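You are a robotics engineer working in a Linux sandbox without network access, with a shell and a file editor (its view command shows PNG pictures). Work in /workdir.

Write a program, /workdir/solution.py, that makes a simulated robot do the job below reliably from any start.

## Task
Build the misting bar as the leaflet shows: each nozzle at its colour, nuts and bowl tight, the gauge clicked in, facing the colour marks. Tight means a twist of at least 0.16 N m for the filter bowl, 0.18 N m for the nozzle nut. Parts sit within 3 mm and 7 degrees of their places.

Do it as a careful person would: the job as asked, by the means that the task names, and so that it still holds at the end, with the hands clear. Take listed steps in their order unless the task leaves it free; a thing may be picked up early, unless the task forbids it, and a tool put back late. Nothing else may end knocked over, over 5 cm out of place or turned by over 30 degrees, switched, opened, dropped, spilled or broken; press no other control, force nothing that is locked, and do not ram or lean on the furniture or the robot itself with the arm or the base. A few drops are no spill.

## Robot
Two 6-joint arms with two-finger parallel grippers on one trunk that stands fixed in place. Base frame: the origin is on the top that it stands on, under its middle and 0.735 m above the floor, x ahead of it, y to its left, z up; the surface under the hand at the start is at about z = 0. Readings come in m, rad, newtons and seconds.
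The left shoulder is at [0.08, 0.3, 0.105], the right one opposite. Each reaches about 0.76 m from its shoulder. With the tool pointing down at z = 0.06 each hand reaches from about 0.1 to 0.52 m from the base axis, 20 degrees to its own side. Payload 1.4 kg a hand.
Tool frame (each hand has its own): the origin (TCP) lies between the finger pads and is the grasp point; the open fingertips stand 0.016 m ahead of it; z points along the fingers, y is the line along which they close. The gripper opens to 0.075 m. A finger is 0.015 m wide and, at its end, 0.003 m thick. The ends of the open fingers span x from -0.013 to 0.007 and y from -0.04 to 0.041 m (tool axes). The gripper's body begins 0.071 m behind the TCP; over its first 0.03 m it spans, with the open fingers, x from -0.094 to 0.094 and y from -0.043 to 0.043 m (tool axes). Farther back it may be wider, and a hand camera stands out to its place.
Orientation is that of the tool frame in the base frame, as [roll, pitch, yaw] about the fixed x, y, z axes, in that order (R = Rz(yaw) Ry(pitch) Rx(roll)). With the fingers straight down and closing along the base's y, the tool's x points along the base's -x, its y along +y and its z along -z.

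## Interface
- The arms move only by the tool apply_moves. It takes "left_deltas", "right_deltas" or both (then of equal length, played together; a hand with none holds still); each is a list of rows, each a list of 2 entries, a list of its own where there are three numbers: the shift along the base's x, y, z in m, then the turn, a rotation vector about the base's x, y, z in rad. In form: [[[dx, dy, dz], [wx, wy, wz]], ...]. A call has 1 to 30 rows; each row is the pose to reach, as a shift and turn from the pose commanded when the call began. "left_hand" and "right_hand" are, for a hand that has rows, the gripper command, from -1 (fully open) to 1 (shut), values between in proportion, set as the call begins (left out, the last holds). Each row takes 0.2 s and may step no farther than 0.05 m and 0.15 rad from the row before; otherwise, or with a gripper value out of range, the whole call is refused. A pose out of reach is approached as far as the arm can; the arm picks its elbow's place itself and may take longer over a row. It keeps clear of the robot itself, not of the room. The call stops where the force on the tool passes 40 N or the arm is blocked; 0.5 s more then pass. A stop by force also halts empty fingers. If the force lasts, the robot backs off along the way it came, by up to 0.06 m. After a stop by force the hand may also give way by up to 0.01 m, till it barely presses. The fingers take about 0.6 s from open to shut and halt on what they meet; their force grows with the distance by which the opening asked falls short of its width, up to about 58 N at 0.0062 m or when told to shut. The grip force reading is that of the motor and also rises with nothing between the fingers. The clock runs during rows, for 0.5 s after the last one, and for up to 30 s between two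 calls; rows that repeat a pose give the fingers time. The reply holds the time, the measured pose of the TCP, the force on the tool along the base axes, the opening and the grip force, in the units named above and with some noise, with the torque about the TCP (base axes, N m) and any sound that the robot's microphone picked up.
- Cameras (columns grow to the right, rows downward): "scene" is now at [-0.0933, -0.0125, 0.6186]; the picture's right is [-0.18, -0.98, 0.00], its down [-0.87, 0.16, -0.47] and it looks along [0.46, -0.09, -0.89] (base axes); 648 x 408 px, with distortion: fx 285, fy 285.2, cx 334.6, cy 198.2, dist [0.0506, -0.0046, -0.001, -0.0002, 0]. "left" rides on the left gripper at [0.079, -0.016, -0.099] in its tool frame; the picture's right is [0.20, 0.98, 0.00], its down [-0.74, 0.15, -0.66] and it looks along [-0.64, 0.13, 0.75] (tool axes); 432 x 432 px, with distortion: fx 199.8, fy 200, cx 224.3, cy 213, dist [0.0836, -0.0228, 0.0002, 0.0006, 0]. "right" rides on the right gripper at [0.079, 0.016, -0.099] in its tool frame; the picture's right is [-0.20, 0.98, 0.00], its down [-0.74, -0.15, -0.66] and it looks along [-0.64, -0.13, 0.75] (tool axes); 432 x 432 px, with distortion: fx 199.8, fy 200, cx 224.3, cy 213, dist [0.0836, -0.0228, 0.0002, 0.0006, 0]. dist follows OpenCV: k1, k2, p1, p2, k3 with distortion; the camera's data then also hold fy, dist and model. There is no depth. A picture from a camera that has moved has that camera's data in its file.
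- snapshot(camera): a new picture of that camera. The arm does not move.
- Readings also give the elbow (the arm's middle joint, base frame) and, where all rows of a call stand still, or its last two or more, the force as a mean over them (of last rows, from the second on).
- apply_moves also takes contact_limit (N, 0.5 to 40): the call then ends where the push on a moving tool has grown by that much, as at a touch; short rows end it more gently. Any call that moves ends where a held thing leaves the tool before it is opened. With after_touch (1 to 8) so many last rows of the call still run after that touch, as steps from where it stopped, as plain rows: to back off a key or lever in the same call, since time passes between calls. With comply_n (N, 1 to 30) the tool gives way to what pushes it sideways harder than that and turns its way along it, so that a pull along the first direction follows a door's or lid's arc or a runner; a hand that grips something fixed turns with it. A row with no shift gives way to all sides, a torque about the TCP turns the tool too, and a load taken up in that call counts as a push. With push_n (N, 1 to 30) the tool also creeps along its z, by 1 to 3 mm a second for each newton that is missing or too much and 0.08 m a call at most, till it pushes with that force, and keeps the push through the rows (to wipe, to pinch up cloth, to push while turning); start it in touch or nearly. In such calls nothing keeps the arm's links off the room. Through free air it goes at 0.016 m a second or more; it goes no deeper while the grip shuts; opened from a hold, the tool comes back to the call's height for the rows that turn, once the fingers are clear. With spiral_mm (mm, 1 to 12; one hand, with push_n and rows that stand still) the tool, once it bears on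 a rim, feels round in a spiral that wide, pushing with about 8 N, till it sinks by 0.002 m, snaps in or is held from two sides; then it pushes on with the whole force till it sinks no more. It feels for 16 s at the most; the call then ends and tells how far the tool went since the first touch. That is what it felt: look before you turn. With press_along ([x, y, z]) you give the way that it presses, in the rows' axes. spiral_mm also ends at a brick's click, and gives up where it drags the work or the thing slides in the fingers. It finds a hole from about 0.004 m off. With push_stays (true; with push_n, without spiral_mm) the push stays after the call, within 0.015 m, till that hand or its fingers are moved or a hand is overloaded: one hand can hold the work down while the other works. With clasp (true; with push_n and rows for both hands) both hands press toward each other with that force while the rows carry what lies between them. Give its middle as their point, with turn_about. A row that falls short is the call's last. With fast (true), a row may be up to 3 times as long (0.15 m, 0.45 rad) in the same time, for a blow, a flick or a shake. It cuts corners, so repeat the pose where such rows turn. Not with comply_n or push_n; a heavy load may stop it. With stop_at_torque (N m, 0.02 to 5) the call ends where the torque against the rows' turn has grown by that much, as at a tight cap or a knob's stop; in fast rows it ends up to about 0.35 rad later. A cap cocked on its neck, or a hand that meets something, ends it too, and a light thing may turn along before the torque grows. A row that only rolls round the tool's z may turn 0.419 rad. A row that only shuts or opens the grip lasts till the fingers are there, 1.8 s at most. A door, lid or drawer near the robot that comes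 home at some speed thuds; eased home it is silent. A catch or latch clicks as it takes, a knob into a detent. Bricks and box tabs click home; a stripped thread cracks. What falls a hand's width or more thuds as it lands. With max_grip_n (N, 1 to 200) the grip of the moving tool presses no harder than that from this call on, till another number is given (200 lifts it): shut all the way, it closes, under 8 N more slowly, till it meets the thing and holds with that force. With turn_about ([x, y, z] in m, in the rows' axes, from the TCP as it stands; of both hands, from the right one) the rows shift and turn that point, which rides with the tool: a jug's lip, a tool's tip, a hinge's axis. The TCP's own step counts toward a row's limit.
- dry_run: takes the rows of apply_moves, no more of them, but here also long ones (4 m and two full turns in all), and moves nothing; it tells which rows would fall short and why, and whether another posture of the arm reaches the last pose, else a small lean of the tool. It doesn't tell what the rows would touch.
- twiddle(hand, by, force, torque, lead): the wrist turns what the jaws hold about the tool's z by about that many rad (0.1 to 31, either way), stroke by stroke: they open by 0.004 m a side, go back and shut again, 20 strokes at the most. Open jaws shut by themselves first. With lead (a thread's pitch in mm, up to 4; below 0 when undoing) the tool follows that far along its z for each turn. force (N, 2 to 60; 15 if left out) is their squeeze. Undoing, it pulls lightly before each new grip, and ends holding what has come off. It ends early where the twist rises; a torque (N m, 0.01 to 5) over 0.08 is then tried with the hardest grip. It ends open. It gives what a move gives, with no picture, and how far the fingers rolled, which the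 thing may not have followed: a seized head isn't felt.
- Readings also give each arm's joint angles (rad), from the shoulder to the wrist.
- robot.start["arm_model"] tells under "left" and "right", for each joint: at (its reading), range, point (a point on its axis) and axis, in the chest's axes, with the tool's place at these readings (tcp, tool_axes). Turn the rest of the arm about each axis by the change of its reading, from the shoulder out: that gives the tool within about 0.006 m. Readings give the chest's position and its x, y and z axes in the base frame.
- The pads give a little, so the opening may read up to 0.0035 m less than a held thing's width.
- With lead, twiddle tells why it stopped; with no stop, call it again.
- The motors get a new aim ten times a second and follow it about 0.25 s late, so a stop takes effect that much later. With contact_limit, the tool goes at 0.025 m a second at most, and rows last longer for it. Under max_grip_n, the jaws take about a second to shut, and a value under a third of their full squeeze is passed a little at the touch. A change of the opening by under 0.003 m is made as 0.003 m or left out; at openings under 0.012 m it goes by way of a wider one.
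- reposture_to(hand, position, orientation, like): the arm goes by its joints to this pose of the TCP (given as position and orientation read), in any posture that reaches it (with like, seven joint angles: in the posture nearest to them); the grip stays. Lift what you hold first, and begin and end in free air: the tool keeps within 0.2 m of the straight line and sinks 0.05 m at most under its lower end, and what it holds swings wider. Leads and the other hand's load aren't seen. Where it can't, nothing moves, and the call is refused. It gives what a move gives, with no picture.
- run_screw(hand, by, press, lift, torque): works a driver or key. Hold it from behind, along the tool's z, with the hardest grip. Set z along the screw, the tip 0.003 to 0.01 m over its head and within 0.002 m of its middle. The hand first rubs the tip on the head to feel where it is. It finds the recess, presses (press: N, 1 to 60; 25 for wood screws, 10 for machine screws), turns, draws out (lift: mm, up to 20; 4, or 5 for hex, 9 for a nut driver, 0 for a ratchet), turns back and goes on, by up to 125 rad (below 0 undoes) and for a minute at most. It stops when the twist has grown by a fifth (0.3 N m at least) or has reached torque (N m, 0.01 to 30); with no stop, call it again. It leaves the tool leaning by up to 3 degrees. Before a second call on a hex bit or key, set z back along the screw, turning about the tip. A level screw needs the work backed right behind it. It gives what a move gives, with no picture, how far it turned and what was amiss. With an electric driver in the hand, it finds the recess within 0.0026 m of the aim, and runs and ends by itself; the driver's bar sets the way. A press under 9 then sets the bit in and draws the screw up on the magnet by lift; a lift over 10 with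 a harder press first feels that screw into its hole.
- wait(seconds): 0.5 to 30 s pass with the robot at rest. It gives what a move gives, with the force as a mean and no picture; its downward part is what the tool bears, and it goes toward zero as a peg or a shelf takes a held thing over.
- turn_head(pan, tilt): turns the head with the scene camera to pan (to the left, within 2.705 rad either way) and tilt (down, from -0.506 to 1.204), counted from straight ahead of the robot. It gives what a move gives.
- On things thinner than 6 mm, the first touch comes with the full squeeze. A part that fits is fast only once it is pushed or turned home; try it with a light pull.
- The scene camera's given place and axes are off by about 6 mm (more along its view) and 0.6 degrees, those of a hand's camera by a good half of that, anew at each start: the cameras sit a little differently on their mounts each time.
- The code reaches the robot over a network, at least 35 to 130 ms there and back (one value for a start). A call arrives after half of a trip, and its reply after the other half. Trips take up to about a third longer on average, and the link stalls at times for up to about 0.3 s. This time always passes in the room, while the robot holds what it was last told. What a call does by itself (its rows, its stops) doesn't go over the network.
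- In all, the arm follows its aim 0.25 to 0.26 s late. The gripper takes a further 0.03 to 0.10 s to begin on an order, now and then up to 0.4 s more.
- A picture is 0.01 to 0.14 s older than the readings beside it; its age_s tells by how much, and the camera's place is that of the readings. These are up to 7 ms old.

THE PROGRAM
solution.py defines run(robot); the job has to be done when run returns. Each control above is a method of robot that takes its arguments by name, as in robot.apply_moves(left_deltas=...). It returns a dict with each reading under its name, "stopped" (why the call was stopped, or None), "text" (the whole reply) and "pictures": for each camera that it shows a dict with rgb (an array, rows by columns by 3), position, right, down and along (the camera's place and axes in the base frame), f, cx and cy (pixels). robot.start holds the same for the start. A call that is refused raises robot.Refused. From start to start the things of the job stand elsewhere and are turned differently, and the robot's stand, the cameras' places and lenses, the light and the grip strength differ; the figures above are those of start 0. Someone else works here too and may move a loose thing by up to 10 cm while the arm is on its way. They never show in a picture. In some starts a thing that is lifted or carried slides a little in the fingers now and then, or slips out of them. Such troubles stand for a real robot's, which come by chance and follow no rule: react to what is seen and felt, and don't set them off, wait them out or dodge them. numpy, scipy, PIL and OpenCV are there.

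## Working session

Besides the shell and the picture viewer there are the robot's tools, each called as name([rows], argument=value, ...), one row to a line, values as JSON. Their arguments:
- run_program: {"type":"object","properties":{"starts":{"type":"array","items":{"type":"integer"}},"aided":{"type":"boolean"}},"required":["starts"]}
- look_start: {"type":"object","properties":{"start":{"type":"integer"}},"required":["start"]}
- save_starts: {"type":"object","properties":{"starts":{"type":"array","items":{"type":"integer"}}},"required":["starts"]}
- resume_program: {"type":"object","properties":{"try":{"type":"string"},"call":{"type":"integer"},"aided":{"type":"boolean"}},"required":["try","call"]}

Start 0 reads:
clock: 0.0
left_position: [0.3973, 0.2936, 0.1133]
left_orientation: [-3.128, -0.011, -3.135]
left_wrist_force: [0.0, -0.4, -0.6]
left_moment: [-0.01, -0.05, 0.01]
left_width: 0.075
left_finger_force: 0.0
left_joint angles: [0.01, 0.436, 0.0, 1.339, 1.375, 1.557, 0.016]
left_elbow: [0.1921, 0.299, 0.344]
right_position: [0.3989, -0.2933, 0.1212]
right_orientation: [3.128, -0.019, 3.136]
right_wrist_force: [-0.6, -0.7, -0.6]
right_moment: [0.03, 0.01, 0.0]
right_width: 0.075
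right_finger_force: 0.1
right_joint angles: [0.01, 0.454, 0.0, 1.283, 1.422, 1.557, 0.016]
right_elbow: [0.196, -0.2991, 0.3421]
chest position: [-0.0001, -0.0001, 0.1051]
chest axes: [[1.0, 0.0, 0.0], [0.0, 1.0, 0.0], [0.0, 0.0, 1.0]]
head pan, tilt: [-0.185, 1.087]
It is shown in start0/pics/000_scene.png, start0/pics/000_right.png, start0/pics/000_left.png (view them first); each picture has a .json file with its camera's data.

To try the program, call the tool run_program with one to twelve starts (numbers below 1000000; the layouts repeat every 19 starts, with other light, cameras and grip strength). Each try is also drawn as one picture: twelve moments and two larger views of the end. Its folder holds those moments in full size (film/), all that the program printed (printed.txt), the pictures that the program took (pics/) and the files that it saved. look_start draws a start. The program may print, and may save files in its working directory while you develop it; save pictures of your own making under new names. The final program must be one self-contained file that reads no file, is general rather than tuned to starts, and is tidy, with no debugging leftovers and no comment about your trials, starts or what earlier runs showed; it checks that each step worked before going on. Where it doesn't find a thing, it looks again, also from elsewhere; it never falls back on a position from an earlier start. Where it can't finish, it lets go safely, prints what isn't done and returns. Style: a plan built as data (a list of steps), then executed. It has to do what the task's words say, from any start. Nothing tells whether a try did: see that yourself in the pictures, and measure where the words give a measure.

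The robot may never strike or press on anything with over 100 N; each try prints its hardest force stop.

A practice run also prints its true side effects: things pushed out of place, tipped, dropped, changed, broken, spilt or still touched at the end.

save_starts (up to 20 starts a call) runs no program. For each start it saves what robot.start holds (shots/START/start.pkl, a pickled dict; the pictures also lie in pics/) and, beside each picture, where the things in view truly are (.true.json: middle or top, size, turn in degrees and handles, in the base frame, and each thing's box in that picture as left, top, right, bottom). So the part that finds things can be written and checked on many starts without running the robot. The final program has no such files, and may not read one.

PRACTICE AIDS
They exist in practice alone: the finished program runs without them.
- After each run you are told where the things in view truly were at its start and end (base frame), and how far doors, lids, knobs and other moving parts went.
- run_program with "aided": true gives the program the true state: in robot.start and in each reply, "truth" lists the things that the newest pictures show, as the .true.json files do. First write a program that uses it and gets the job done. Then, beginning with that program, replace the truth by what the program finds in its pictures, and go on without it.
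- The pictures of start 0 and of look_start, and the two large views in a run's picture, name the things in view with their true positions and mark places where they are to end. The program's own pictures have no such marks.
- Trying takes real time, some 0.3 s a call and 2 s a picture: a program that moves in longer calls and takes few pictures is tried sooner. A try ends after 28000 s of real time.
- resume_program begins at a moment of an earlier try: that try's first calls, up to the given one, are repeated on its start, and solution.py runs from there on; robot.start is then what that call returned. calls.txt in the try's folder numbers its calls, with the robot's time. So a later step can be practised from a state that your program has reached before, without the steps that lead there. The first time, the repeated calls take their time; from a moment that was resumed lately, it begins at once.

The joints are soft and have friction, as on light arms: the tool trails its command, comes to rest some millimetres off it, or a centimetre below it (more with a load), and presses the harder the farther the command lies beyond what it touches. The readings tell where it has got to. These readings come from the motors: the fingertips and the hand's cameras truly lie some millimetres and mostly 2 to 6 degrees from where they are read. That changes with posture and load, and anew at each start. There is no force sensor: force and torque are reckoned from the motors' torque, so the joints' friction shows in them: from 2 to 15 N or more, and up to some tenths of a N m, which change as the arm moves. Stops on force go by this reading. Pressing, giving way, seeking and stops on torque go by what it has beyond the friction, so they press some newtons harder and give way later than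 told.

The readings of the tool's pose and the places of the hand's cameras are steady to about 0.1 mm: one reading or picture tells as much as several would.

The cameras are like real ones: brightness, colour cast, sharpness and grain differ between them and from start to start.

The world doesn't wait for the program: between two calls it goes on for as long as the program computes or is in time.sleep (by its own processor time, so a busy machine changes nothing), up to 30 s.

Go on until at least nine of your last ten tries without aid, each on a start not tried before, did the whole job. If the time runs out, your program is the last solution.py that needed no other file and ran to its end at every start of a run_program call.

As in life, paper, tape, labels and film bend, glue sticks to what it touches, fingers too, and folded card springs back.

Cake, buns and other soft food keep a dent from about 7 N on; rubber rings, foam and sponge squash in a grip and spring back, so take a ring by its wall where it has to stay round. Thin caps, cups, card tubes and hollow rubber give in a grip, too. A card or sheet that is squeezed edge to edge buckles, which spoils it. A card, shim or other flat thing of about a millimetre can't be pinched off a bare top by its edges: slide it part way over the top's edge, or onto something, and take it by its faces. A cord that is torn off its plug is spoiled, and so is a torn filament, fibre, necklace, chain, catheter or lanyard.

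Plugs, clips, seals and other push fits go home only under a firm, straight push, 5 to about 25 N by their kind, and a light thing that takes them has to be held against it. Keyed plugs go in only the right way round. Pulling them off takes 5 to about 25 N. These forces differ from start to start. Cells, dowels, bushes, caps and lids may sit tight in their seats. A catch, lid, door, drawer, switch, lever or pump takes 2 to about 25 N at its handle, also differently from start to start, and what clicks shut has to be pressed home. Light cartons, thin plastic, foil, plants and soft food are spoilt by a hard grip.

```bash
cd /workdir; ls -laR . | head -50; cat start0/pics/*.json; nproc; free -g; python3 -V; python3 -c "import cv2, numpy, scipy; print(cv2.__version__, numpy.__version__, scipy.__version__)"; pip list 2>/dev/null
```

```text
.:
total 16
drwxr-xr-x  4 agent agent 4096 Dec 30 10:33 .
drwxr-xr-x 22 root  root  4096 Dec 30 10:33 ..
drwxr-xr-x  2 agent agent 4096 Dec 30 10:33 pics
drwxr-xr-x  3 agent agent 4096 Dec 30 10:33 start0

./pics:
total 8
drwxr-xr-x 2 agent agent 4096 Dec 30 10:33 .
drwxr-xr-x 4 agent agent 4096 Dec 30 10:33 ..

./start0:
total 12
drwxr-xr-x 3 agent agent 4096 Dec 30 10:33 .
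drwxr-xr-x 4 agent agent 4096 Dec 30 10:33 ..
drwxr-xr-x 2 agent agent 4096 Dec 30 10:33 pics

./start0/pics:
total 916
drwxr-xr-x 2 agent agent   4096 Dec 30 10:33 .
drwxr-xr-x 3 agent agent   4096 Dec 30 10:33 ..
-rw-r--r-- 1 agent agent    274 Jan  1  1970 000_left.json
-rw-r--r-- 1 agent agent 276465 Jan  1  1970 000_left.png
-rw-r--r-- 1 agent agent    276 Jan  1  1970 000_right.json
-rw-r--r-- 1 agent agent 260604 Jan  1  1970 000_right.png
-rw-r--r-- 1 agent agent    278 Jan  1  1970 000_scene.json
-rw-r--r-- 1 agent agent 374084 Jan  1  1970 000_scene.png
{"position": [0.3195, 0.2787, 0.2132], "right": [-0.21, 0.9776, -0.0101], "down": [0.7446, 0.1667, 0.6463], "along": [0.6336, 0.1282, -0.763], "f": 199.8, "cx": 224.3, "cy": 213.0, "fy": 200.0, "dist": [0.0836, -0.0228, 0.0002, 0.0006, 0], "model": "radial", "age_s": 0.022}{"position": [0.3228, -0.2782, 0.2221], "right": [0.2086, 0.978, 0.0109], "down": [0.7507, -0.1671, 0.6391], "along": [0.6268, -0.1252, -0.769], "f": 199.8, "cx": 224.3, "cy": 213.0, "fy": 200.0, "dist": [0.0836, -0.0228, 0.0002, 0.0006, 0], "model": "radial", "age_s": 0.043}{"position": [-0.0933, -0.0125, 0.6186], "right": [-0.1839, -0.983, 0.0], "down": [-0.8699, 0.1627, -0.4655], "along": [0.4576, -0.0856, -0.885], "f": 285.0, "cx": 334.6, "cy": 198.2, "fy": 285.2, "dist": [0.0506, -0.0046, -0.001, -0.0002, 0], "model": "radial", "age_s": 0.024}2
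               total        used        free      shared  buff/cache   available
Mem:               3           0           3           0           0           3
Swap:              0           0           0
Python 3.13.15
4.12.0 2.3.5 1.16.1
```

View /workdir/start0/pics/000_scene.png

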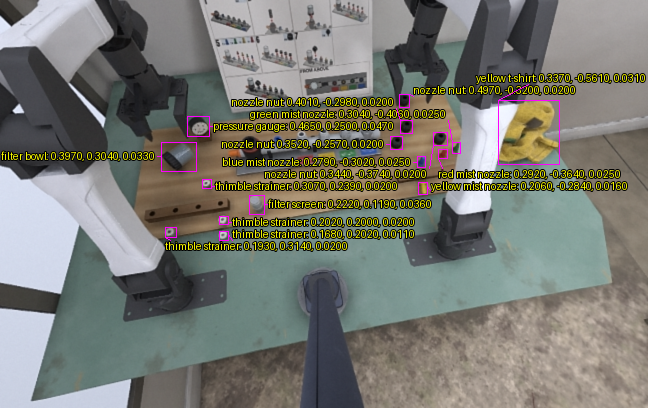

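View /workdir/start0/pics/000_right.png

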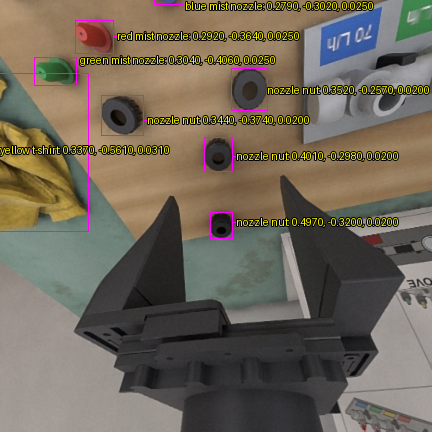

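View /workdir/start0/pics/000_left.png

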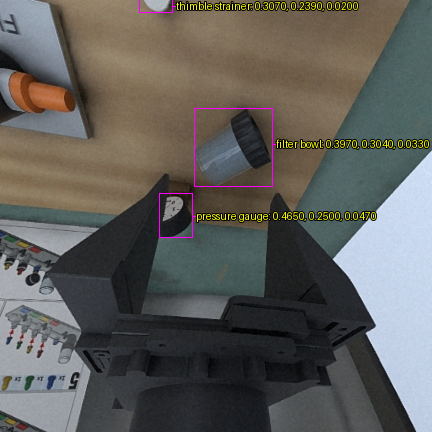

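save_starts(starts=[0,1,2,3,4,5,6,7,8,9,10,11,12,13,14,15,16,17,18])

```text
shots/0: start.pkl, pics/000_scene.true.json, pics/000_right.true.json, pics/000_left.true.json
shots/1: start.pkl, pics/000_scene.true.json, pics/000_right.true.json, pics/000_left.true.json
shots/2: start.pkl, pics/000_scene.true.json, pics/000_right.true.json, pics/000_left.true.json
shots/3: start.pkl, pics/000_scene.true.json, pics/000_right.true.json, pics/000_left.true.json
shots/4: start.pkl, pics/000_scene.true.json, pics/000_right.true.json, pics/000_left.true.json
shots/5: start.pkl, pics/000_scene.true.json, pics/000_right.true.json, pics/000_left.true.json
shots/6: start.pkl, pics/000_scene.true.json, pics/000_right.true.json, pics/000_left.true.json
shots/7: start.pkl, pics/000_scene.true.json, pics/000_right.true.json, pics/000_left.true.json
shots/8: start.pkl, pics/000_scene.true.json, pics/000_right.true.json, pics/000_left.true.json
shots/9: start.pkl, pics/000_scene.true.json, pics/000_right.true.json, pics/000_left.true.json
shots/10: start.pkl, pics/000_scene.true.json, pics/000_right.true.json, pics/000_left.true.json
shots/11: start.pkl, pics/000_scene.true.json, pics/000_right.true.json, pics/000_left.true.json
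shots/12: start.pkl, pics/000_scene.true.json, pics/000_right.true.json, pics/000_left.true.json
shots/13: start.pkl, pics/000_scene.true.json, pics/000_right.true.json, pics/000_left.true.json
shots/14: start.pkl, pics/000_scene.true.json, pics/000_right.true.json, pics/000_left.true.json
shots/15: start.pkl, pics/000_scene.true.json, pics/000_right.true.json, pics/000_left.true.json
shots/16: start.pkl, pics/000_scene.true.json, pics/000_right.true.json, pics/000_left.true.json
shots/17: start.pkl, pics/000_scene.true.json, pics/000_right.true.json, pics/000_left.true.json
shots/18: start.pkl, pics/000_scene.true.json, pics/000_right.true.json, pics/000_left.true.json
```

```bash
cd /workdir; ls -R . | head -60
```

```text
.:
pics
shots
start0

./pics:

./shots:
0
1
10
11
12
13
14
15
16
17
18
2
3
4
5
6
7
8
9

./shots/0:
pics
start.pkl

./shots/0/pics:
000_left.json
000_left.png
000_left.true.json
000_right.json
000_right.png
000_right.true.json
000_scene.json
000_scene.png
000_scene.true.json

./shots/1:
pics
start.pkl

./shots/1/pics:
000_left.json
000_left.png
000_left.true.json
000_right.json
000_right.png
000_right.true.json
000_scene.json
000_scene.png
000_scene.true.json

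./shots/10:
pics
```

```bash
cd /workdir; cat shots/0/pics/000_scene.true.json; echo; python3 -c "
import pickle
d=pickle.load(open('shots/0/start.pkl','rb'))
for k,v in d.items():
    if k=='pictures':
        for c,p in v.items(): print(c,{a:(b if a!='rgb' else b.shape) for a,b in p.items()})
    else: print(k,repr(v))
"
python3 -c "
from PIL import Image
im=Image.open('shots/0/pics/000_scene.png'); im.resize((648*3,408*3),Image.LANCZOS).save('pics/s0.png')"
```

```text
{"time_s": 0.0, "things": [{"name": "filter screen", "centre": [0.222, 0.119, 0.036], "size": [0.023, 0.023, 0.053], "yaw": -11.0, "tilt": 0, "foot_top_z": [0.009, 0.062], "box": [249, 195, 264, 214]}, {"name": "thimble strainer", "centre": [0.307, 0.239, 0.02], "size": [0.018, 0.018, 0.021], "yaw": -88.0, "tilt": 0, "foot_top_z": [0.009, 0.03], "box": [202, 179, 211, 188]}, {"name": "red mist nozzle", "centre": [0.292, -0.364, 0.025], "size": [0.018, 0.018, 0.031], "yaw": 70.0, "tilt": 0, "foot_top_z": [0.009, 0.04], "box": [438, 149, 447, 158]}, {"name": "thimble strainer", "centre": [0.202, 0.2, 0.02], "size": [0.018, 0.018, 0.021], "yaw": 98.0, "tilt": 0, "foot_top_z": [0.009, 0.03], "box": [219, 216, 228, 224]}, {"name": "yellow mist nozzle", "centre": [0.206, -0.284, 0.016], "size": [0.018, 0.018, 0.031], "yaw": -66.0, "tilt": 99, "foot_top_z": [0.003, 0.03], "box": [418, 182, 427, 194]}, {"name": "thimble strainer", "centre": [0.168, 0.202, 0.011], "size": [0.018, 0.018, 0.021], "yaw": -76.0, "tilt": 0, "foot_top_z": [0.0, 0.021], "box": [219, 231, 228, 240]}, {"name": "green mist nozzle", "centre": [0.304, -0.406, 0.025], "size": [0.018, 0.018, 0.031], "yaw": 21.0, "tilt": 0, "foot_top_z": [0.009, 0.04], "box": [452, 142, 460, 153]}, {"name": "thimble strainer", "centre": [0.193, 0.314, 0.02],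 "size": [0.018, 0.018, 0.021], "yaw": -158.0, "tilt": 0, "foot_top_z": [0.009, 0.03], "box": [165, 227, 176, 237]}, {"name": "blue mist nozzle", "centre": [0.279, -0.302, 0.025], "size": [0.018, 0.018, 0.031], "yaw": -166.0, "tilt": 0, "foot_top_z": [0.009, 0.04], "box": [417, 156, 425, 167]}, {"name": "filter bowl", "centre": [0.397, 0.304, 0.033], "size": [0.049, 0.049, 0.06], "yaw": 38.0, "tilt": 93, "foot_top_z": [-0.004, 0.069], "box": [161, 142, 196, 171]}, {"name": "pressure gauge", "centre": [0.465, 0.25, 0.047], "size": [0.042, 0.02, 0.065], "yaw": -65.0, "tilt": 0, "foot_top_z": [0.014, 0.079], "box": [187, 116, 209, 136]}, {"name": "nozzle nut", "centre": [0.352, -0.257, 0.02], "size": [0.029, 0.028, 0.021], "yaw": 88.0, "tilt": 0, "foot_top_z": [0.009, 0.03], "box": [390, 136, 402, 149]}, {"name": "nozzle nut", "centre": [0.344, -0.374, 0.02], "size": [0.029, 0.028, 0.021], "yaw": -100.0, "tilt": 0, "foot_top_z": [0.009, 0.03], "box": [433, 132, 447, 145]}, {"name": "nozzle nut", "centre": [0.401, -0.298, 0.02], "size": [0.029, 0.028, 0.021], "yaw": 70.0, "tilt": 0, "foot_top_z": [0.009, 0.03], "box": [400, 120, 412, 133]}, {"name": "nozzle nut", "centre": [0.497, -0.32, 0.02], "size": [0.029, 0.028, 0.021], "yaw": 89.0, "tilt": 0, "foot_top_z": [0.009, 0.03], "box": [399, 94, 409, 107]}, {"name": "yellow t-shirt", "centre": [0.337, -0.561, 0.031], "corners": [[0.441, -0.49, 0.002], [0.288, -0.468, 0.001], [0.26, -0.659, 0.018], [0.358, -0.65, 0.074]], "top_z": 0.1, "own_corners": [[0.348, -0.593, 0.009], [0.355, -0.567, 0.001], [0.423, -0.503, 0.001], [0.237, -0.588, 0.002]], "lies_open": 0.21, "neck": [0.32, -0.517, 0.002], "box": [498, 100, 559, 164]}]}
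stopped None
text 'clock: 0.0\nleft_position: [0.3973, 0.2936, 0.1133]\nleft_orientation: [-3.128, -0.011, -3.135]\nleft_wrist_force: [0.0, -0.4, -0.6]\nleft_moment: [-0.01, -0.05, 0.01]\nleft_width: 0.075\nleft_finger_force: 0.0\nleft_joint angles: [0.01, 0.436, 0.0, 1.339, 1.375, 1.557, 0.016]\nleft_elbow: [0.1921, 0.299, 0.344]\nright_position: [0.3989, -0.2933, 0.1212]\nright_orientation: [3.128, -0.019, 3.136]\nright_wrist_force: [-0.6, -0.7, -0.6]\nright_moment: [0.03, 0.01, 0.0]\nright_width: 0.075\nright_finger_force: 0.1\nright_joint angles: [0.01, 0.454, 0.0, 1.283, 1.422, 1.557, 0.016]\nright_elbow: [0.196, -0.2991, 0.3421]\nchest position: [-0.0001, -0.0001, 0.1051]\nchest axes: [[1.0, 0.0, 0.0], [0.0, 1.0, 0.0], [0.0, 0.0, 1.0]]\nhead pan, tilt: [-0.185, 1.087]'
clock 0.0
left_position [0.3973, 0.2936, 0.1133]
left_orientation [-3.128, -0.011, -3.135]
left_wrist_force [0.0, -0.4, -0.6]
left_moment [-0.01, -0.05, 0.01]
left_width 0.075
left_finger_force 0.0
left_joint angles [0.01, 0.436, 0.0, 1.339, 1.375, 1.557, 0.016]
left_elbow [0.1921, 0.299, 0.344]
right_position [0.3989, -0.2933, 0.1212]
right_orientation [3.128, -0.019, 3.136]
right_wrist_force [-0.6, -0.7, -0.6]
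right_moment [0.03, 0.01, 0.0]
right_width 0.075
right_finger_force 0.1
right_joint angles [0.01, 0.454, 0.0, 1.283, 1.422, 1.557, 0.016]
right_elbow [0.196, -0.2991, 0.3421]
chest position [-0.0001, -0.0001, 0.1051]
chest axes [[1.0, 0.0, 0.0], [0.0, 1.0, 0.0], [0.0, 0.0, 1.0]]
head pan, tilt [-0.185, 1.087]
scene {'position': array([-0.0933, -0.0125,  0.6186]), 'right': array([-0.1839, -0.983 ,  0.    ]), 'down': array([-0.8699,  0.1627, -0.4655]), 'along': array([ 0.4576, -0.0856, -0.885 ]), 'f': 285.0, 'cx': 334.6, 'cy': 198.2, 'fy': 285.2, 'dist': array([ 0.0506, -0.0046, -0.001 , -0.0002,  0.    ]), 'model': 'radial', 'age_s': 0.024, 'rgb': (408, 648, 3)}
right {'position': array([ 0.3228, -0.2782,  0.2221]), 'right': array([0.2086, 0.978 , 0.0109]), 'down': array([ 0.7507, -0.1671,  0.6391]), 'along': array([ 0.6268, -0.1252, -0.769 ]), 'f': 199.8, 'cx': 224.3, 'cy': 213.0, 'fy': 200.0, 'dist': array([ 0.0836, -0.0228,  0.0002,  0.0006,  0.    ]), 'model': 'radial', 'age_s': 0.043, 'rgb': (432, 432, 3)}
left {'position': array([0.3195, 0.2787, 0.2132]), 'right': array([-0.21  ,  0.9776, -0.0101]), 'down': array([0.7446, 0.1667, 0.6463]), 'along': array([ 0.6336,  0.1282, -0.763 ]), 'f': 199.8, 'cx': 224.3, 'cy': 213.0, 'fy': 200.0, 'dist': array([ 0.0836, -0.0228,  0.0002,  0.0006,  0.    ]), 'model': 'radial', 'age_s': 0.022, 'rgb': (432, 432, 3)}
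arm_model {'left': {'at': [0.00977, 0.43668, 0.0, 1.33937, 1.37602, 1.55666, 0.01658], 'range': [[-2.58309, 3.01942], [-1.53589, 2.05949], [0.0, 0.0], [0.03491, 3.05433], [-1.53589, 1.53589], [0.03491, 3.10669], [-2.05949, 2.05949]], 'point': [[0.06, 0.3, -0.0409], [0.08, 0.2998, 0.0], [0.08, 0.2998, 0.0], [0.1916, 0.2987, 0.2393], [0.4437, 0.2962, 0.2481], [0.4824, 0.2959, 0.1737], [0.4426, 0.2957, 0.1388]], 'axis': [[0.0, 0.0, -1.0], [0.0098, 1.0, 0.0], [0.0, 0.0, 0.0], [0.0098, 1.0, 0.0], [0.0098, 1.0, 0.0], [0.9999, -0.0098, -0.0104], [0.0106, 0.0141, 0.9998]], 'slides': [False, False, False, False, False, False, False], 'tcp': [0.3972, 0.2936, 0.0083], 'tool_axes': [[-0.9999, -0.0067, 0.0106], [-0.0069, 0.9999, -0.014], [-0.0106, -0.0141, -0.9998]]}, 'right': {'at': [0.0103, 0.45448, 0.0, 1.28334, 1.42297, 1.55666, 0.01641], 'range': [[-2.58309, 3.01942], [-1.53589, 2.05949], [0.0, 0.0], [0.03491, 3.05433], [-1.53589, 1.53589], [0.03491, 3.10669], [-2.05949, 2.05949]], 'point': [[0.06, -0.3, -0.0409], [0.08, -0.2998, 0.0], [0.08, -0.2998, 0.0], [0.1959, -0.2986, 0.2372], [0.4474, -0.296, 0.2557], [0.4855, -0.2956, 0.1809], [0.4453, -0.2955, 0.1464]], 'axis': [[0.0, 0.0, 1.0], [-0.0104, 0.9999, 0.0], [0.0, 0.0, 0.0], [-0.0104, 0.9999, 0.0], [-0.0104, 0.9999, 0.0], [-0.9998, -0.0104, 0.0192], [-0.0193, 0.014, -0.9997]], 'slides': [False, False, False, False, False, False, False], 'tcp': [0.3988, -0.2934, 0.0163], 'tool_axes': [[-0.9998, 0.006, 0.0194], [0.0062, 0.9999, 0.0139], [-0.0193, 0.014, -0.9997]]}}
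```

View /workdir/pics/s0.png

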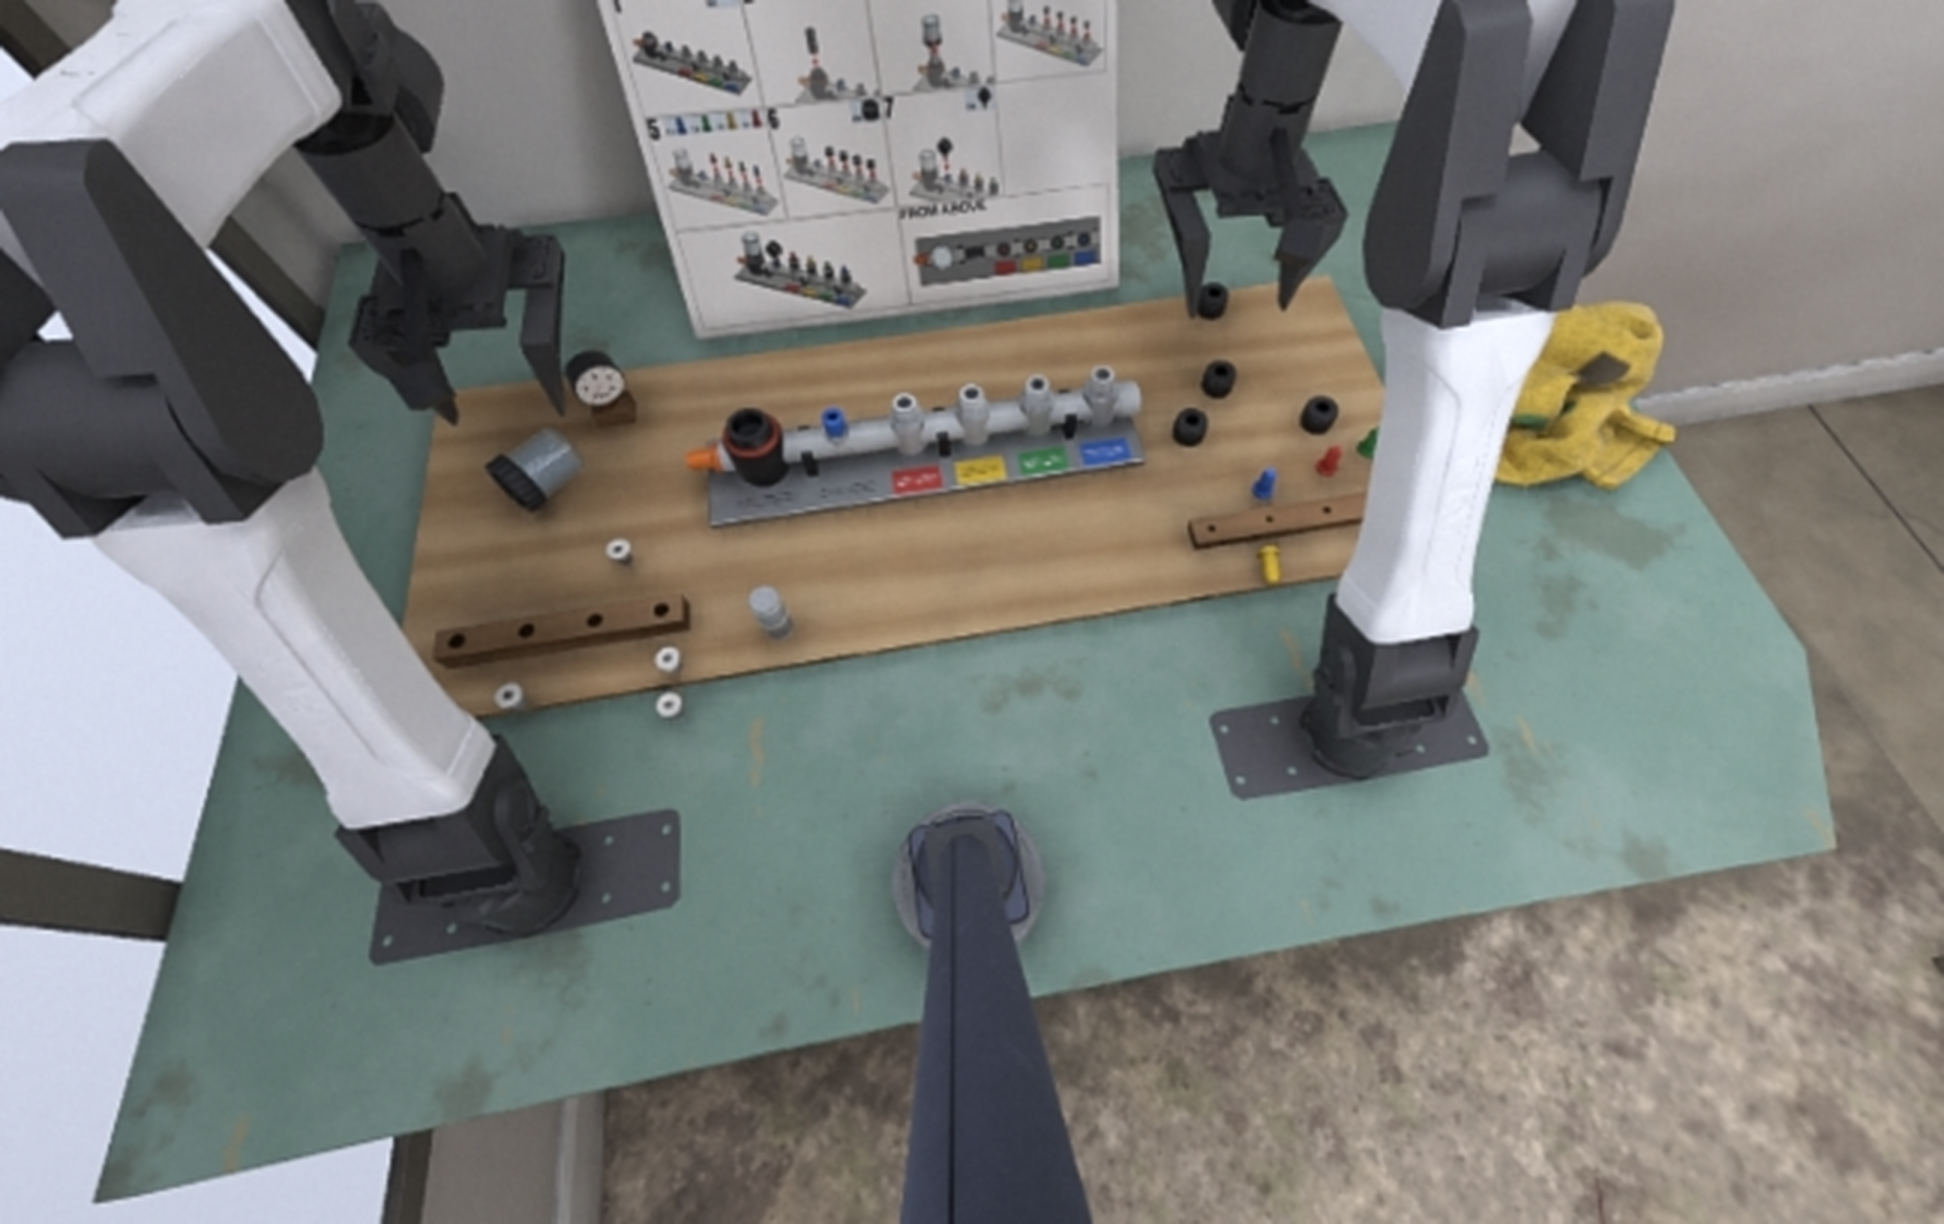

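```bash
cd /workdir; python3 -c "
from PIL import Image
for g in range(5):
    W=Image.new('RGB',(1944,1224))
    for i in range(4):
        s=1+g*4+i
        if s>18: break
        im=Image.open(f'shots/{s}/pics/000_scene.png').resize((972,612),Image.LANCZOS)
        W.paste(im,((i%2)*972,(i//2)*612))
    W.save(f'pics/m{g}.png')
"
python3 - <<'E'
import json
for s in range(19):
    th={}
    for c in ['scene','left','right']:
        for t in json.load(open(f'/workdir/shots/{s}/pics/000_{c}.true.json'))['things']:
            th[(t['name'],tuple(t.get('centre',[])))]=t
    print('---',s)
    for k in sorted(th):
        t=th[k]
        print('  ',t['name'],t.get('centre'),t.get('size') if not any(w in t['name'] for w in ['nozzle','strainer','filter','gauge']) else '',t.get('yaw'),t.get('tilt'))
E
```

```text
--- 0
   blue mist nozzle [0.279, -0.302, 0.025]  -166.0 0
   filter bowl [0.397, 0.304, 0.033]  38.0 93
   filter screen [0.222, 0.119, 0.036]  -11.0 0
   green mist nozzle [0.304, -0.406, 0.025]  21.0 0
   nozzle nut [0.344, -0.374, 0.02]  -100.0 0
   nozzle nut [0.352, -0.257, 0.02]  88.0 0
   nozzle nut [0.401, -0.298, 0.02]  70.0 0
   nozzle nut [0.497, -0.32, 0.02]  89.0 0
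   pressure gauge [0.465, 0.25, 0.047]  -65.0 0
   red mist nozzle [0.292, -0.364, 0.025]  70.0 0
   thimble strainer [0.168, 0.202, 0.011]  -76.0 0
   thimble strainer [0.193, 0.314, 0.02]  -158.0 0
   thimble strainer [0.202, 0.2, 0.02]  98.0 0
   thimble strainer [0.307, 0.239, 0.02]  -88.0 0
   yellow mist nozzle [0.206, -0.284, 0.016]  -66.0 99
   yellow t-shirt [0.337, -0.561, 0.031] None None None
--- 1
   blue mist nozzle [0.223, -0.349, 0.025]  -18.0 0
   filter bowl [0.395, 0.29, 0.039]  -90.0 0
   filter screen [0.313, 0.251, 0.036]  96.0 0
   misting bar [0.37, -0.066, 0.044] [0.388, 0.09, 0.07] -90.0 0
   misting bar work board [0.355, -0.07, 0.015] [0.86, 0.33, 0.029] -90.0 0
   nozzle nut [0.314, -0.36, 0.02]  100.0 0
   nozzle nut [0.367, -0.432, 0.02]  -166.0 0
   nozzle nut [0.399, -0.365, 0.02]  73.0 0
   pressure gauge [0.501, 0.236, 0.019]  -90.0 90
   red mist nozzle [0.286, -0.403, 0.016]  -123.0 99
   thimble strainer [0.184, 0.129, 0.011]  55.0 0
   thimble strainer [0.27, 0.273, 0.02]  -15.0 0
   thimble strainer [0.298, 0.128, 0.02]  104.0 0
   thimble strainer [0.32, 0.293, 0.02]  34.0 0
   yellow mist nozzle [0.288, -0.314, 0.025]  -131.0 0
   yellow t-shirt [0.337, -0.611, 0.031] None None None
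--- 2
   blue mist nozzle [0.195, -0.345, 0.033]  -90.0 0
   filter bowl [0.274, 0.314, 0.033]  167.0 93
   filter screen [0.27, 0.231, 0.036]  -172.0 0
   green mist nozzle [0.187, -0.494, 0.016]  144.0 100
   nozzle nut [0.258, -0.473, 0.02]  169.0 0
   nozzle nut [0.283, -0.307, 0.02]  -118.0 0
   nozzle nut [0.342, -0.411, 0.02]  28.0 0
   nozzle nut [0.355, -0.356, 0.02]  -14.0 0
   pressure gauge [0.441, 0.238, 0.019]  -103.0 90
   red mist nozzle [0.236, -0.391, 0.025]  -113.0 0
   thimble strainer [0.131, 0.053, 0.007]  -3.0 75
   thimble strainer [0.156, 0.15, 0.02]  -165.0 0
   thimble strainer [0.23, 0.091, 0.02]  48.0 0
   thimble strainer [0.345, 0.169, 0.02]  61.0 0
   yellow mist nozzle [0.222, -0.31, 0.025]  -59.0 0
   yellow t-shirt [0.287, -0.611, 0.031] None None None
--- 3
   blue mist nozzle [0.155, -0.265, 0.016]  76.0 99
   filter bowl [0.301, 0.393, 0.033]  -7.0 93
   filter screen [0.277, 0.284, 0.036]  -63.0 0
   misting bar [0.32, 0.034, 0.044] [0.388, 0.09, 0.07] -90.0 0
   nozzle nut [0.302, -0.331, 0.02]  -107.0 0
   nozzle nut [0.318, -0.264, 0.02]  -100.0 0
   nozzle nut [0.412, -0.196, 0.02]  28.0 0
   nozzle nut [0.456, -0.362, 0.02]  79.0 0
   pressure gauge [0.479, 0.365, 0.017]  7.0 92
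   red mist nozzle [0.152, -0.315, 0.016]  -83.0 99
   thimble strainer [0.232, 0.206, 0.02]  -15.0 0
   thimble strainer [0.249, 0.383, 0.02]  172.0 0
   thimble strainer [0.351, 0.298, 0.02]  -176.0 0
   thimble strainer [0.353, 0.333, 0.02]  -28.0 0
   yellow mist nozzle [0.267, -0.238, 0.025]  -80.0 0
   yellow t-shirt [0.287, -0.511, 0.031] None None None
--- 4
   blue mist nozzle [0.297, -0.225, 0.025]  -125.0 0
   filter bowl [0.386, 0.395, 0.033]  -32.0 93
   filter screen [0.143, 0.239, 0.027]  130.0 0
   green mist nozzle [0.336, -0.374, 0.025]  175.0 0
   nozzle nut [0.355, -0.31, 0.02]  -90.0 0
   nozzle nut [0.355, -0.235, 0.02]  -90.0 0
   nozzle nut [0.497, -0.343, 0.02]  -19.0 0
   nozzle nut [0.498, -0.223, 0.02]  -36.0 0
   pressure gauge [0.455, 0.348, 0.019]  -78.0 90
   red mist nozzle [0.289, -0.278, 0.025]  -117.0 0
   thimble strainer [0.206, 0.153, 0.02]  -180.0 0
   thimble strainer [0.295, 0.157, 0.02]  131.0 0
   thimble strainer [0.297, 0.242, 0.02]  -90.0 0
   thimble strainer [0.311, 0.385, 0.02]  35.0 0
   yellow mist nozzle [0.217, -0.198, 0.025]  -176.0 0
   yellow t-shirt [0.337, -0.511, 0.031] None None None
--- 5
   blue mist nozzle [0.219, -0.322, 0.025]  -119.0 0
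   filter bowl [0.37, 0.277, 0.033]  175.0 93
   filter screen [0.194, 0.062, 0.036]  171.0 0
   misting bar [0.37, -0.066, 0.044] [0.388, 0.09, 0.07] -90.0 0
   misting bar leaflet [0.637, -0.07, 0.133] [0.42, 0.193, 0.265] -90.0 0
   misting bar work board [0.355, -0.07, 0.015] [0.86, 0.33, 0.029] -90.0 0
   nozzle nut [0.285, -0.358, 0.02]  -108.0 0
   nozzle nut [0.299, -0.461, 0.02]  41.0 0
   nozzle nut [0.402, -0.389, 0.02]  16.0 0
   nozzle nut [0.454, -0.329, 0.02]  167.0 0
   pressure gauge [0.49, 0.241, 0.019]  22.0 90
   thimble strainer [0.176, 0.175, 0.011]  -115.0 0
   thimble strainer [0.206, 0.116, 0.02]  -128.0 0
   thimble strainer [0.34, 0.153, 0.02]  -60.0 0
   thimble strainer [0.412, 0.215, 0.02]  158.0 0
   yellow mist nozzle [0.269, -0.283, 0.025]  -57.0 0
--- 6
   blue mist nozzle [0.195, -0.045, 0.033]  -90.0 0
   filter bowl [0.266, 0.55, 0.033]  0.0 93
   filter screen [0.01, 0.543, 0.027]  74.0 0
   green mist nozzle [0.244, -0.168, 0.025]  -48.0 0
   misting bar [0.32, 0.234, 0.044] [0.388, 0.09, 0.07] -90.0 0
   nozzle nut [0.287, -0.168, 0.02]  -83.0 0
   nozzle nut [0.305, -0.035, 0.02]  -90.0 0
   nozzle nut [0.362, -0.001, 0.02]  -95.0 0
   nozzle nut [0.403, -0.14, 0.02]  -169.0 0
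   pressure gauge [0.366, 0.515, 0.019]  62.0 90
   red mist nozzle [0.246, -0.075, 0.025]  59.0 0
   thimble strainer [0.103, 0.44, 0.011]  2.0 0
   thimble strainer [0.146, 0.45, 0.02]  -101.0 0
   thimble strainer [0.158, 0.565, 0.02]  -123.0 0
   yellow mist nozzle [0.217, 0.003, 0.025]  -55.0 0
   yellow t-shirt [0.287, -0.311, 0.031] None None None
--- 7
   blue mist nozzle [0.275, -0.407, 0.025]  -75.0 0
   filter bowl [0.395, 0.24, 0.039]  -90.0 0
   filter screen [0.34, 0.188, 0.036]  -79.0 0
   green mist nozzle [0.293, -0.49, 0.025]  32.0 0
   nozzle nut [0.312, -0.537, 0.02]  -167.0 0
   nozzle nut [0.37, -0.364, 0.02]  87.0 0
   nozzle nut [0.462, -0.415, 0.02]  -172.0 0
   nozzle nut [0.465, -0.527, 0.02]  20.0 0
   pressure gauge [0.501, 0.187, 0.019]  -71.0 90
   red mist nozzle [0.245, -0.445, 0.033]  -90.0 0
   thimble strainer [0.167, 0.055, 0.011]  176.0 0
   thimble strainer [0.205, 0.232, 0.02]  75.0 0
   thimble strainer [0.242, 0.068, 0.02]  136.0 0
   thimble strainer [0.275, 0.115, 0.02]  136.0 0
   yellow mist nozzle [0.28, -0.341, 0.025]  93.0 0
   yellow t-shirt [0.337, -0.661, 0.031] None None None
--- 8
   blue mist nozzle [0.245, -0.295, 0.033]  -90.0 0
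   filter bowl [0.417, 0.336, 0.033]  -40.0 93
   filter screen [0.412, 0.226, 0.036]  50.0 0
   green mist nozzle [0.245, -0.395, 0.033]  -90.0 0
   nozzle nut [0.288, -0.241, 0.02]  42.0 0
   nozzle nut [0.325, -0.402, 0.02]  20.0 0
   nozzle nut [0.393, -0.376, 0.02]  -38.0 0
   nozzle nut [0.417, -0.319, 0.02]  169.0 0
   pressure gauge [0.485, 0.3, 0.019]  103.0 90
   red mist nozzle [0.245, -0.345, 0.033]  -90.0 0
   thimble strainer [0.147, 0.277, 0.011]  -86.0 0
   thimble strainer [0.184, 0.237, 0.01]  -109.0 39
   thimble strainer [0.227, 0.306, 0.023]  -1.0 8
   thimble strainer [0.238, 0.123, 0.02]  -15.0 0
   yellow mist nozzle [0.245, -0.245, 0.033]  -90.0 0
   yellow t-shirt [0.337, -0.561, 0.031] None None None
--- 9
   blue mist nozzle [0.245, -0.395, 0.033]  -90.0 0
   filter bowl [0.395, 0.24, 0.039]  -90.0 0
   filter screen [0.314, 0.222, 0.036]  -121.0 0
   green mist nozzle [0.207, -0.505, 0.016]  -118.0 99
   nozzle nut [0.331, -0.377, 0.02]  100.0 0
   nozzle nut [0.367, -0.534, 0.02]  -60.0 0
   nozzle nut [0.417, -0.541, 0.02]  180.0 0
   nozzle nut [0.51, -0.419, 0.02]  93.0 0
   pressure gauge [0.419, 0.18, 0.019]  -62.0 90
   red mist nozzle [0.298, -0.464, 0.025]  -110.0 0
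   thimble strainer [0.149, 0.047, 0.011]  -98.0 0
   thimble strainer [0.195, 0.167, 0.02]  -176.0 0
   thimble strainer [0.263, 0.065, 0.02]  48.0 0
   thimble strainer [0.267, 0.137, 0.02]  -116.0 0
   yellow mist nozzle [0.282, -0.369, 0.025]  -83.0 0
   yellow t-shirt [0.337, -0.661, 0.031] None None None
--- 10
   blue mist nozzle [0.279, -0.407, 0.025]  107.0 0
   filter bowl [0.378, 0.202, 0.033]  -92.0 93
   filter screen [0.274, 0.129, 0.036]  33.0 0
   green mist nozzle [0.226, -0.533, 0.025]  -149.0 0
   misting bar [0.37, -0.116, 0.044] [0.388, 0.09, 0.07] -90.0 0
   misting bar work board [0.355, -0.12, 0.015] [0.86, 0.33, 0.029] -90.0 0
   nozzle nut [0.311, -0.342, 0.02]  -114.0 0
   nozzle nut [0.38, -0.516, 0.02]  -45.0 0
   nozzle nut [0.463, -0.37, 0.02]  -91.0 0
   nozzle nut [0.48, -0.426, 0.02]  -155.0 0
   pressure gauge [0.438, 0.172, 0.019]  177.0 90
   thimble strainer [0.172, 0.166, 0.011]  -175.0 0
   thimble strainer [0.238, 0.046, 0.02]  76.0 0
   thimble strainer [0.299, 0.039, 0.02]  -98.0 0
   thimble strainer [0.363, 0.11, 0.02]  1.0 0
   yellow mist nozzle [0.273, -0.342, 0.016]  -115.0 99
--- 11
   blue mist nozzle [0.245, -0.395, 0.033]  -90.0 0
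   filter bowl [0.351, 0.236, 0.033]  162.0 93
   filter screen [0.365, 0.121, 0.036]  12.0 0
   green mist nozzle [0.219, -0.479, 0.025]  14.0 0
   nozzle nut [0.355, -0.385, 0.02]  -90.0 0
   nozzle nut [0.376, -0.495, 0.02]  3.0 0
   nozzle nut [0.452, -0.344, 0.02]  -99.0 0
   nozzle nut [0.508, -0.502, 0.02]  -134.0 0
   pressure gauge [0.435, 0.123, 0.019]  -125.0 90
   red mist nozzle [0.335, -0.431, 0.025]  149.0 0
   thimble strainer [0.163, 0.19, 0.011]  -153.0 0
   thimble strainer [0.205, 0.115, 0.02]  92.0 0
   thimble strainer [0.293, 0.047, 0.02]  100.0 0
   thimble strainer [0.296, 0.083, 0.02]  65.0 0
   yellow mist nozzle [0.292, -0.35, 0.025]  175.0 0
   yellow t-shirt [0.337, -0.661, 0.031] None None None
--- 12
   blue mist nozzle [0.325, -0.287, 0.025]  -155.0 0
   filter bowl [0.306, 0.351, 0.033]  -40.0 93
   filter screen [0.306, 0.21, 0.036]  -109.0 0
   green mist nozzle [0.267, -0.424, 0.025]  167.0 0
   nozzle nut [0.343, -0.405, 0.02]  27.0 0
   nozzle nut [0.344, -0.242, 0.02]  120.0 0
   nozzle nut [0.408, -0.315, 0.02]  163.0 0
   nozzle nut [0.42, -0.425, 0.02]  -75.0 0
   pressure gauge [0.459, 0.294, 0.019]  67.0 90
   red mist nozzle [0.245, -0.345, 0.033]  -90.0 0
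   thimble strainer [0.182, 0.222, 0.01]  -59.0 39
   thimble strainer [0.203, 0.339, 0.02]  119.0 0
   thimble strainer [0.29, 0.291, 0.02]  -116.0 0
   thimble strainer [0.354, 0.226, 0.02]  -97.0 0
   yellow mist nozzle [0.272, -0.262, 0.025]  -169.0 0
   yellow t-shirt [0.337, -0.561, 0.031] None None None
--- 13
   blue mist nozzle [0.245, -0.095, 0.033]  -90.0 0
   filter bowl [0.395, 0.54, 0.039]  -90.0 0
   filter screen [0.33, 0.553, 0.036]  59.0 0
   green mist nozzle [0.281, -0.163, 0.025]  108.0 0
   nozzle nut [0.301, -0.06, 0.02]  -95.0 0
   nozzle nut [0.371, -0.229, 0.02]  155.0 0
   nozzle nut [0.466, -0.068, 0.02]  -25.0 0
   nozzle nut [0.496, -0.129, 0.02]  135.0 0
   pressure gauge [0.52, 0.503, 0.02]  107.0 108
   red mist nozzle [0.207, -0.13, 0.016]  88.0 99
   thimble strainer [0.15, 0.485, 0.011]  -110.0 0
   thimble strainer [0.159, 0.56, 0.011]  -139.0 0
   thimble strainer [0.277, 0.393, 0.02]  6.0 0
   yellow mist nozzle [0.217, -0.05, 0.025]  38.0 0
   yellow t-shirt [0.337, -0.361, 0.031] None None None
--- 14
   blue mist nozzle [0.207, -0.258, 0.016]  60.0 99
   filter bowl [0.28, 0.366, 0.033]  104.0 93
   filter screen [0.343, 0.322, 0.036]  133.0 0
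   misting bar [0.37, -0.016, 0.044] [0.388, 0.09, 0.07] -90.0 0
   nozzle nut [0.337, -0.413, 0.02]  63.0 0
   nozzle nut [0.355, -0.249, 0.02]  166.0 0
   nozzle nut [0.465, -0.264, 0.02]  -162.0 0
   nozzle nut [0.517, -0.349, 0.02]  41.0 0
   pressure gauge [0.467, 0.299, 0.019]  63.0 90
   red mist nozzle [0.217, -0.337, 0.025]  -74.0 0
   thimble strainer [0.147, 0.293, 0.011]  133.0 0
   thimble strainer [0.245, 0.098, 0.02]  -172.0 0
   thimble strainer [0.278, 0.201, 0.02]  114.0 0
   thimble strainer [0.402, 0.336, 0.02]  -138.0 0
   yellow mist nozzle [0.268, -0.232, 0.025]  -83.0 0
   yellow t-shirt [0.337, -0.561, 0.031] None None None
--- 15
   blue mist nozzle [0.297, -0.244, 0.025]  -147.0 0
   filter bowl [0.314, 0.373, 0.033]  46.0 93
   filter screen [0.163, 0.236, 0.011]  -95.0 90
   misting bar [0.37, 0.034, 0.044] [0.388, 0.09, 0.07] -90.0 0
   misting bar leaflet [0.645, 0.008, 0.133] [0.42, 0.193, 0.265] -89.0 0
   misting bar work board [0.355, 0.03, 0.015] [0.86, 0.33, 0.029] -90.0 0
   nozzle nut [0.355, -0.351, 0.02]  127.0 0
   nozzle nut [0.355, -0.235, 0.02]  -90.0 0
   nozzle nut [0.408, -0.282, 0.02]  162.0 0
   nozzle nut [0.502, -0.254, 0.02]  -132.0 0
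   pressure gauge [0.486, 0.353, 0.019]  -26.0 90
   red mist nozzle [0.272, -0.291, 0.025]  19.0 0
   thimble strainer [0.21, 0.175, 0.02]  -113.0 0
   thimble strainer [0.403, 0.367, 0.02]  135.0 0
   yellow mist nozzle [0.28, -0.189, 0.025]  -64.0 0
   yellow t-shirt [0.337, -0.511, 0.031] None None None
--- 16
   blue mist nozzle [0.271, -0.353, 0.025]  42.0 0
   filter bowl [0.323, 0.29, 0.033]  116.0 93
   filter screen [0.306, 0.162, 0.036]  67.0 0
   green mist nozzle [0.291, -0.437, 0.025]  -12.0 0
   misting bar [0.37, -0.066, 0.044] [0.388, 0.09, 0.07] -90.0 0
   nozzle nut [0.335, -0.388, 0.02]  26.0 0
   nozzle nut [0.355, -0.335, 0.02]  -90.0 0
   nozzle nut [0.503, -0.306, 0.02]  2.0 0
   nozzle nut [0.529, -0.37, 0.016]  130.0 28
   pressure gauge [0.516, 0.234, 0.019]  -65.0 90
   red mist nozzle [0.281, -0.393, 0.025]  -13.0 0
   thimble strainer [0.177, 0.107, 0.011]  177.0 0
   thimble strainer [0.184, 0.17, 0.01]  -110.0 39
   thimble strainer [0.2, 0.265, 0.02]  79.0 0
   thimble strainer [0.229, 0.101, 0.02]  -4.0 0
   yellow mist nozzle [0.266, -0.314, 0.025]  11.0 0
--- 17
   blue mist nozzle [0.281, -0.385, 0.025]  -121.0 0
   filter bowl [0.295, 0.26, 0.033]  87.0 93
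   filter screen [0.145, 0.112, 0.011]  -99.0 90
   green mist nozzle [0.219, -0.496, 0.025]  80.0 0
   misting bar [0.37, -0.116, 0.044] [0.388, 0.09, 0.07] -90.0 0
   misting bar work board [0.355, -0.12, 0.015] [0.86, 0.33, 0.029] -90.0 0
   nozzle nut [0.341, -0.357, 0.02]  119.0 0
   nozzle nut [0.349, -0.483, 0.02]  -154.0 0
   nozzle nut [0.485, -0.353, 0.02]  -52.0 0
   nozzle nut [0.49, -0.461, 0.02]  -114.0 0
   pressure gauge [0.504, 0.166, 0.019]  -160.0 90
   thimble strainer [0.148, 0.245, 0.011]  56.0 0
   thimble strainer [0.301, 0.12, 0.02]  -150.0 0
   thimble strainer [0.35, 0.218, 0.02]  81.0 0
   thimble strainer [0.356, 0.174, 0.02]  46.0 0
   yellow mist nozzle [0.219, -0.354, 0.025]  -98.0 0
--- 18
   blue mist nozzle [0.278, -0.361, 0.025]  -22.0 0
   filter bowl [0.395, 0.24, 0.039]  -90.0 0
   filter screen [0.161, 0.002, 0.027]  60.0 0
   green mist nozzle [0.291, -0.54, 0.025]  -171.0 0
   nozzle nut [0.331, -0.533, 0.02]  104.0 0
   nozzle nut [0.344, -0.399, 0.02]  17.0 0
   nozzle nut [0.389, -0.518, 0.02]  -133.0 0
   nozzle nut [0.483, -0.37, 0.02]  93.0 0
   pressure gauge [0.536, 0.204, 0.014]  -42.0 77
   red mist nozzle [0.224, -0.477, 0.025]  -108.0 0
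   thimble strainer [0.163, 0.199, 0.011]  114.0 0
   thimble strainer [0.248, 0.011, 0.02]  63.0 0
   thimble strainer [0.32, 0.233, 0.02]  62.0 0
   thimble strainer [0.411, 0.174, 0.02]  -100.0 0
   yellow mist nozzle [0.245, -0.345, 0.033]  -90.0 0
   yellow t-shirt [0.337, -0.661, 0.031] None None None
```

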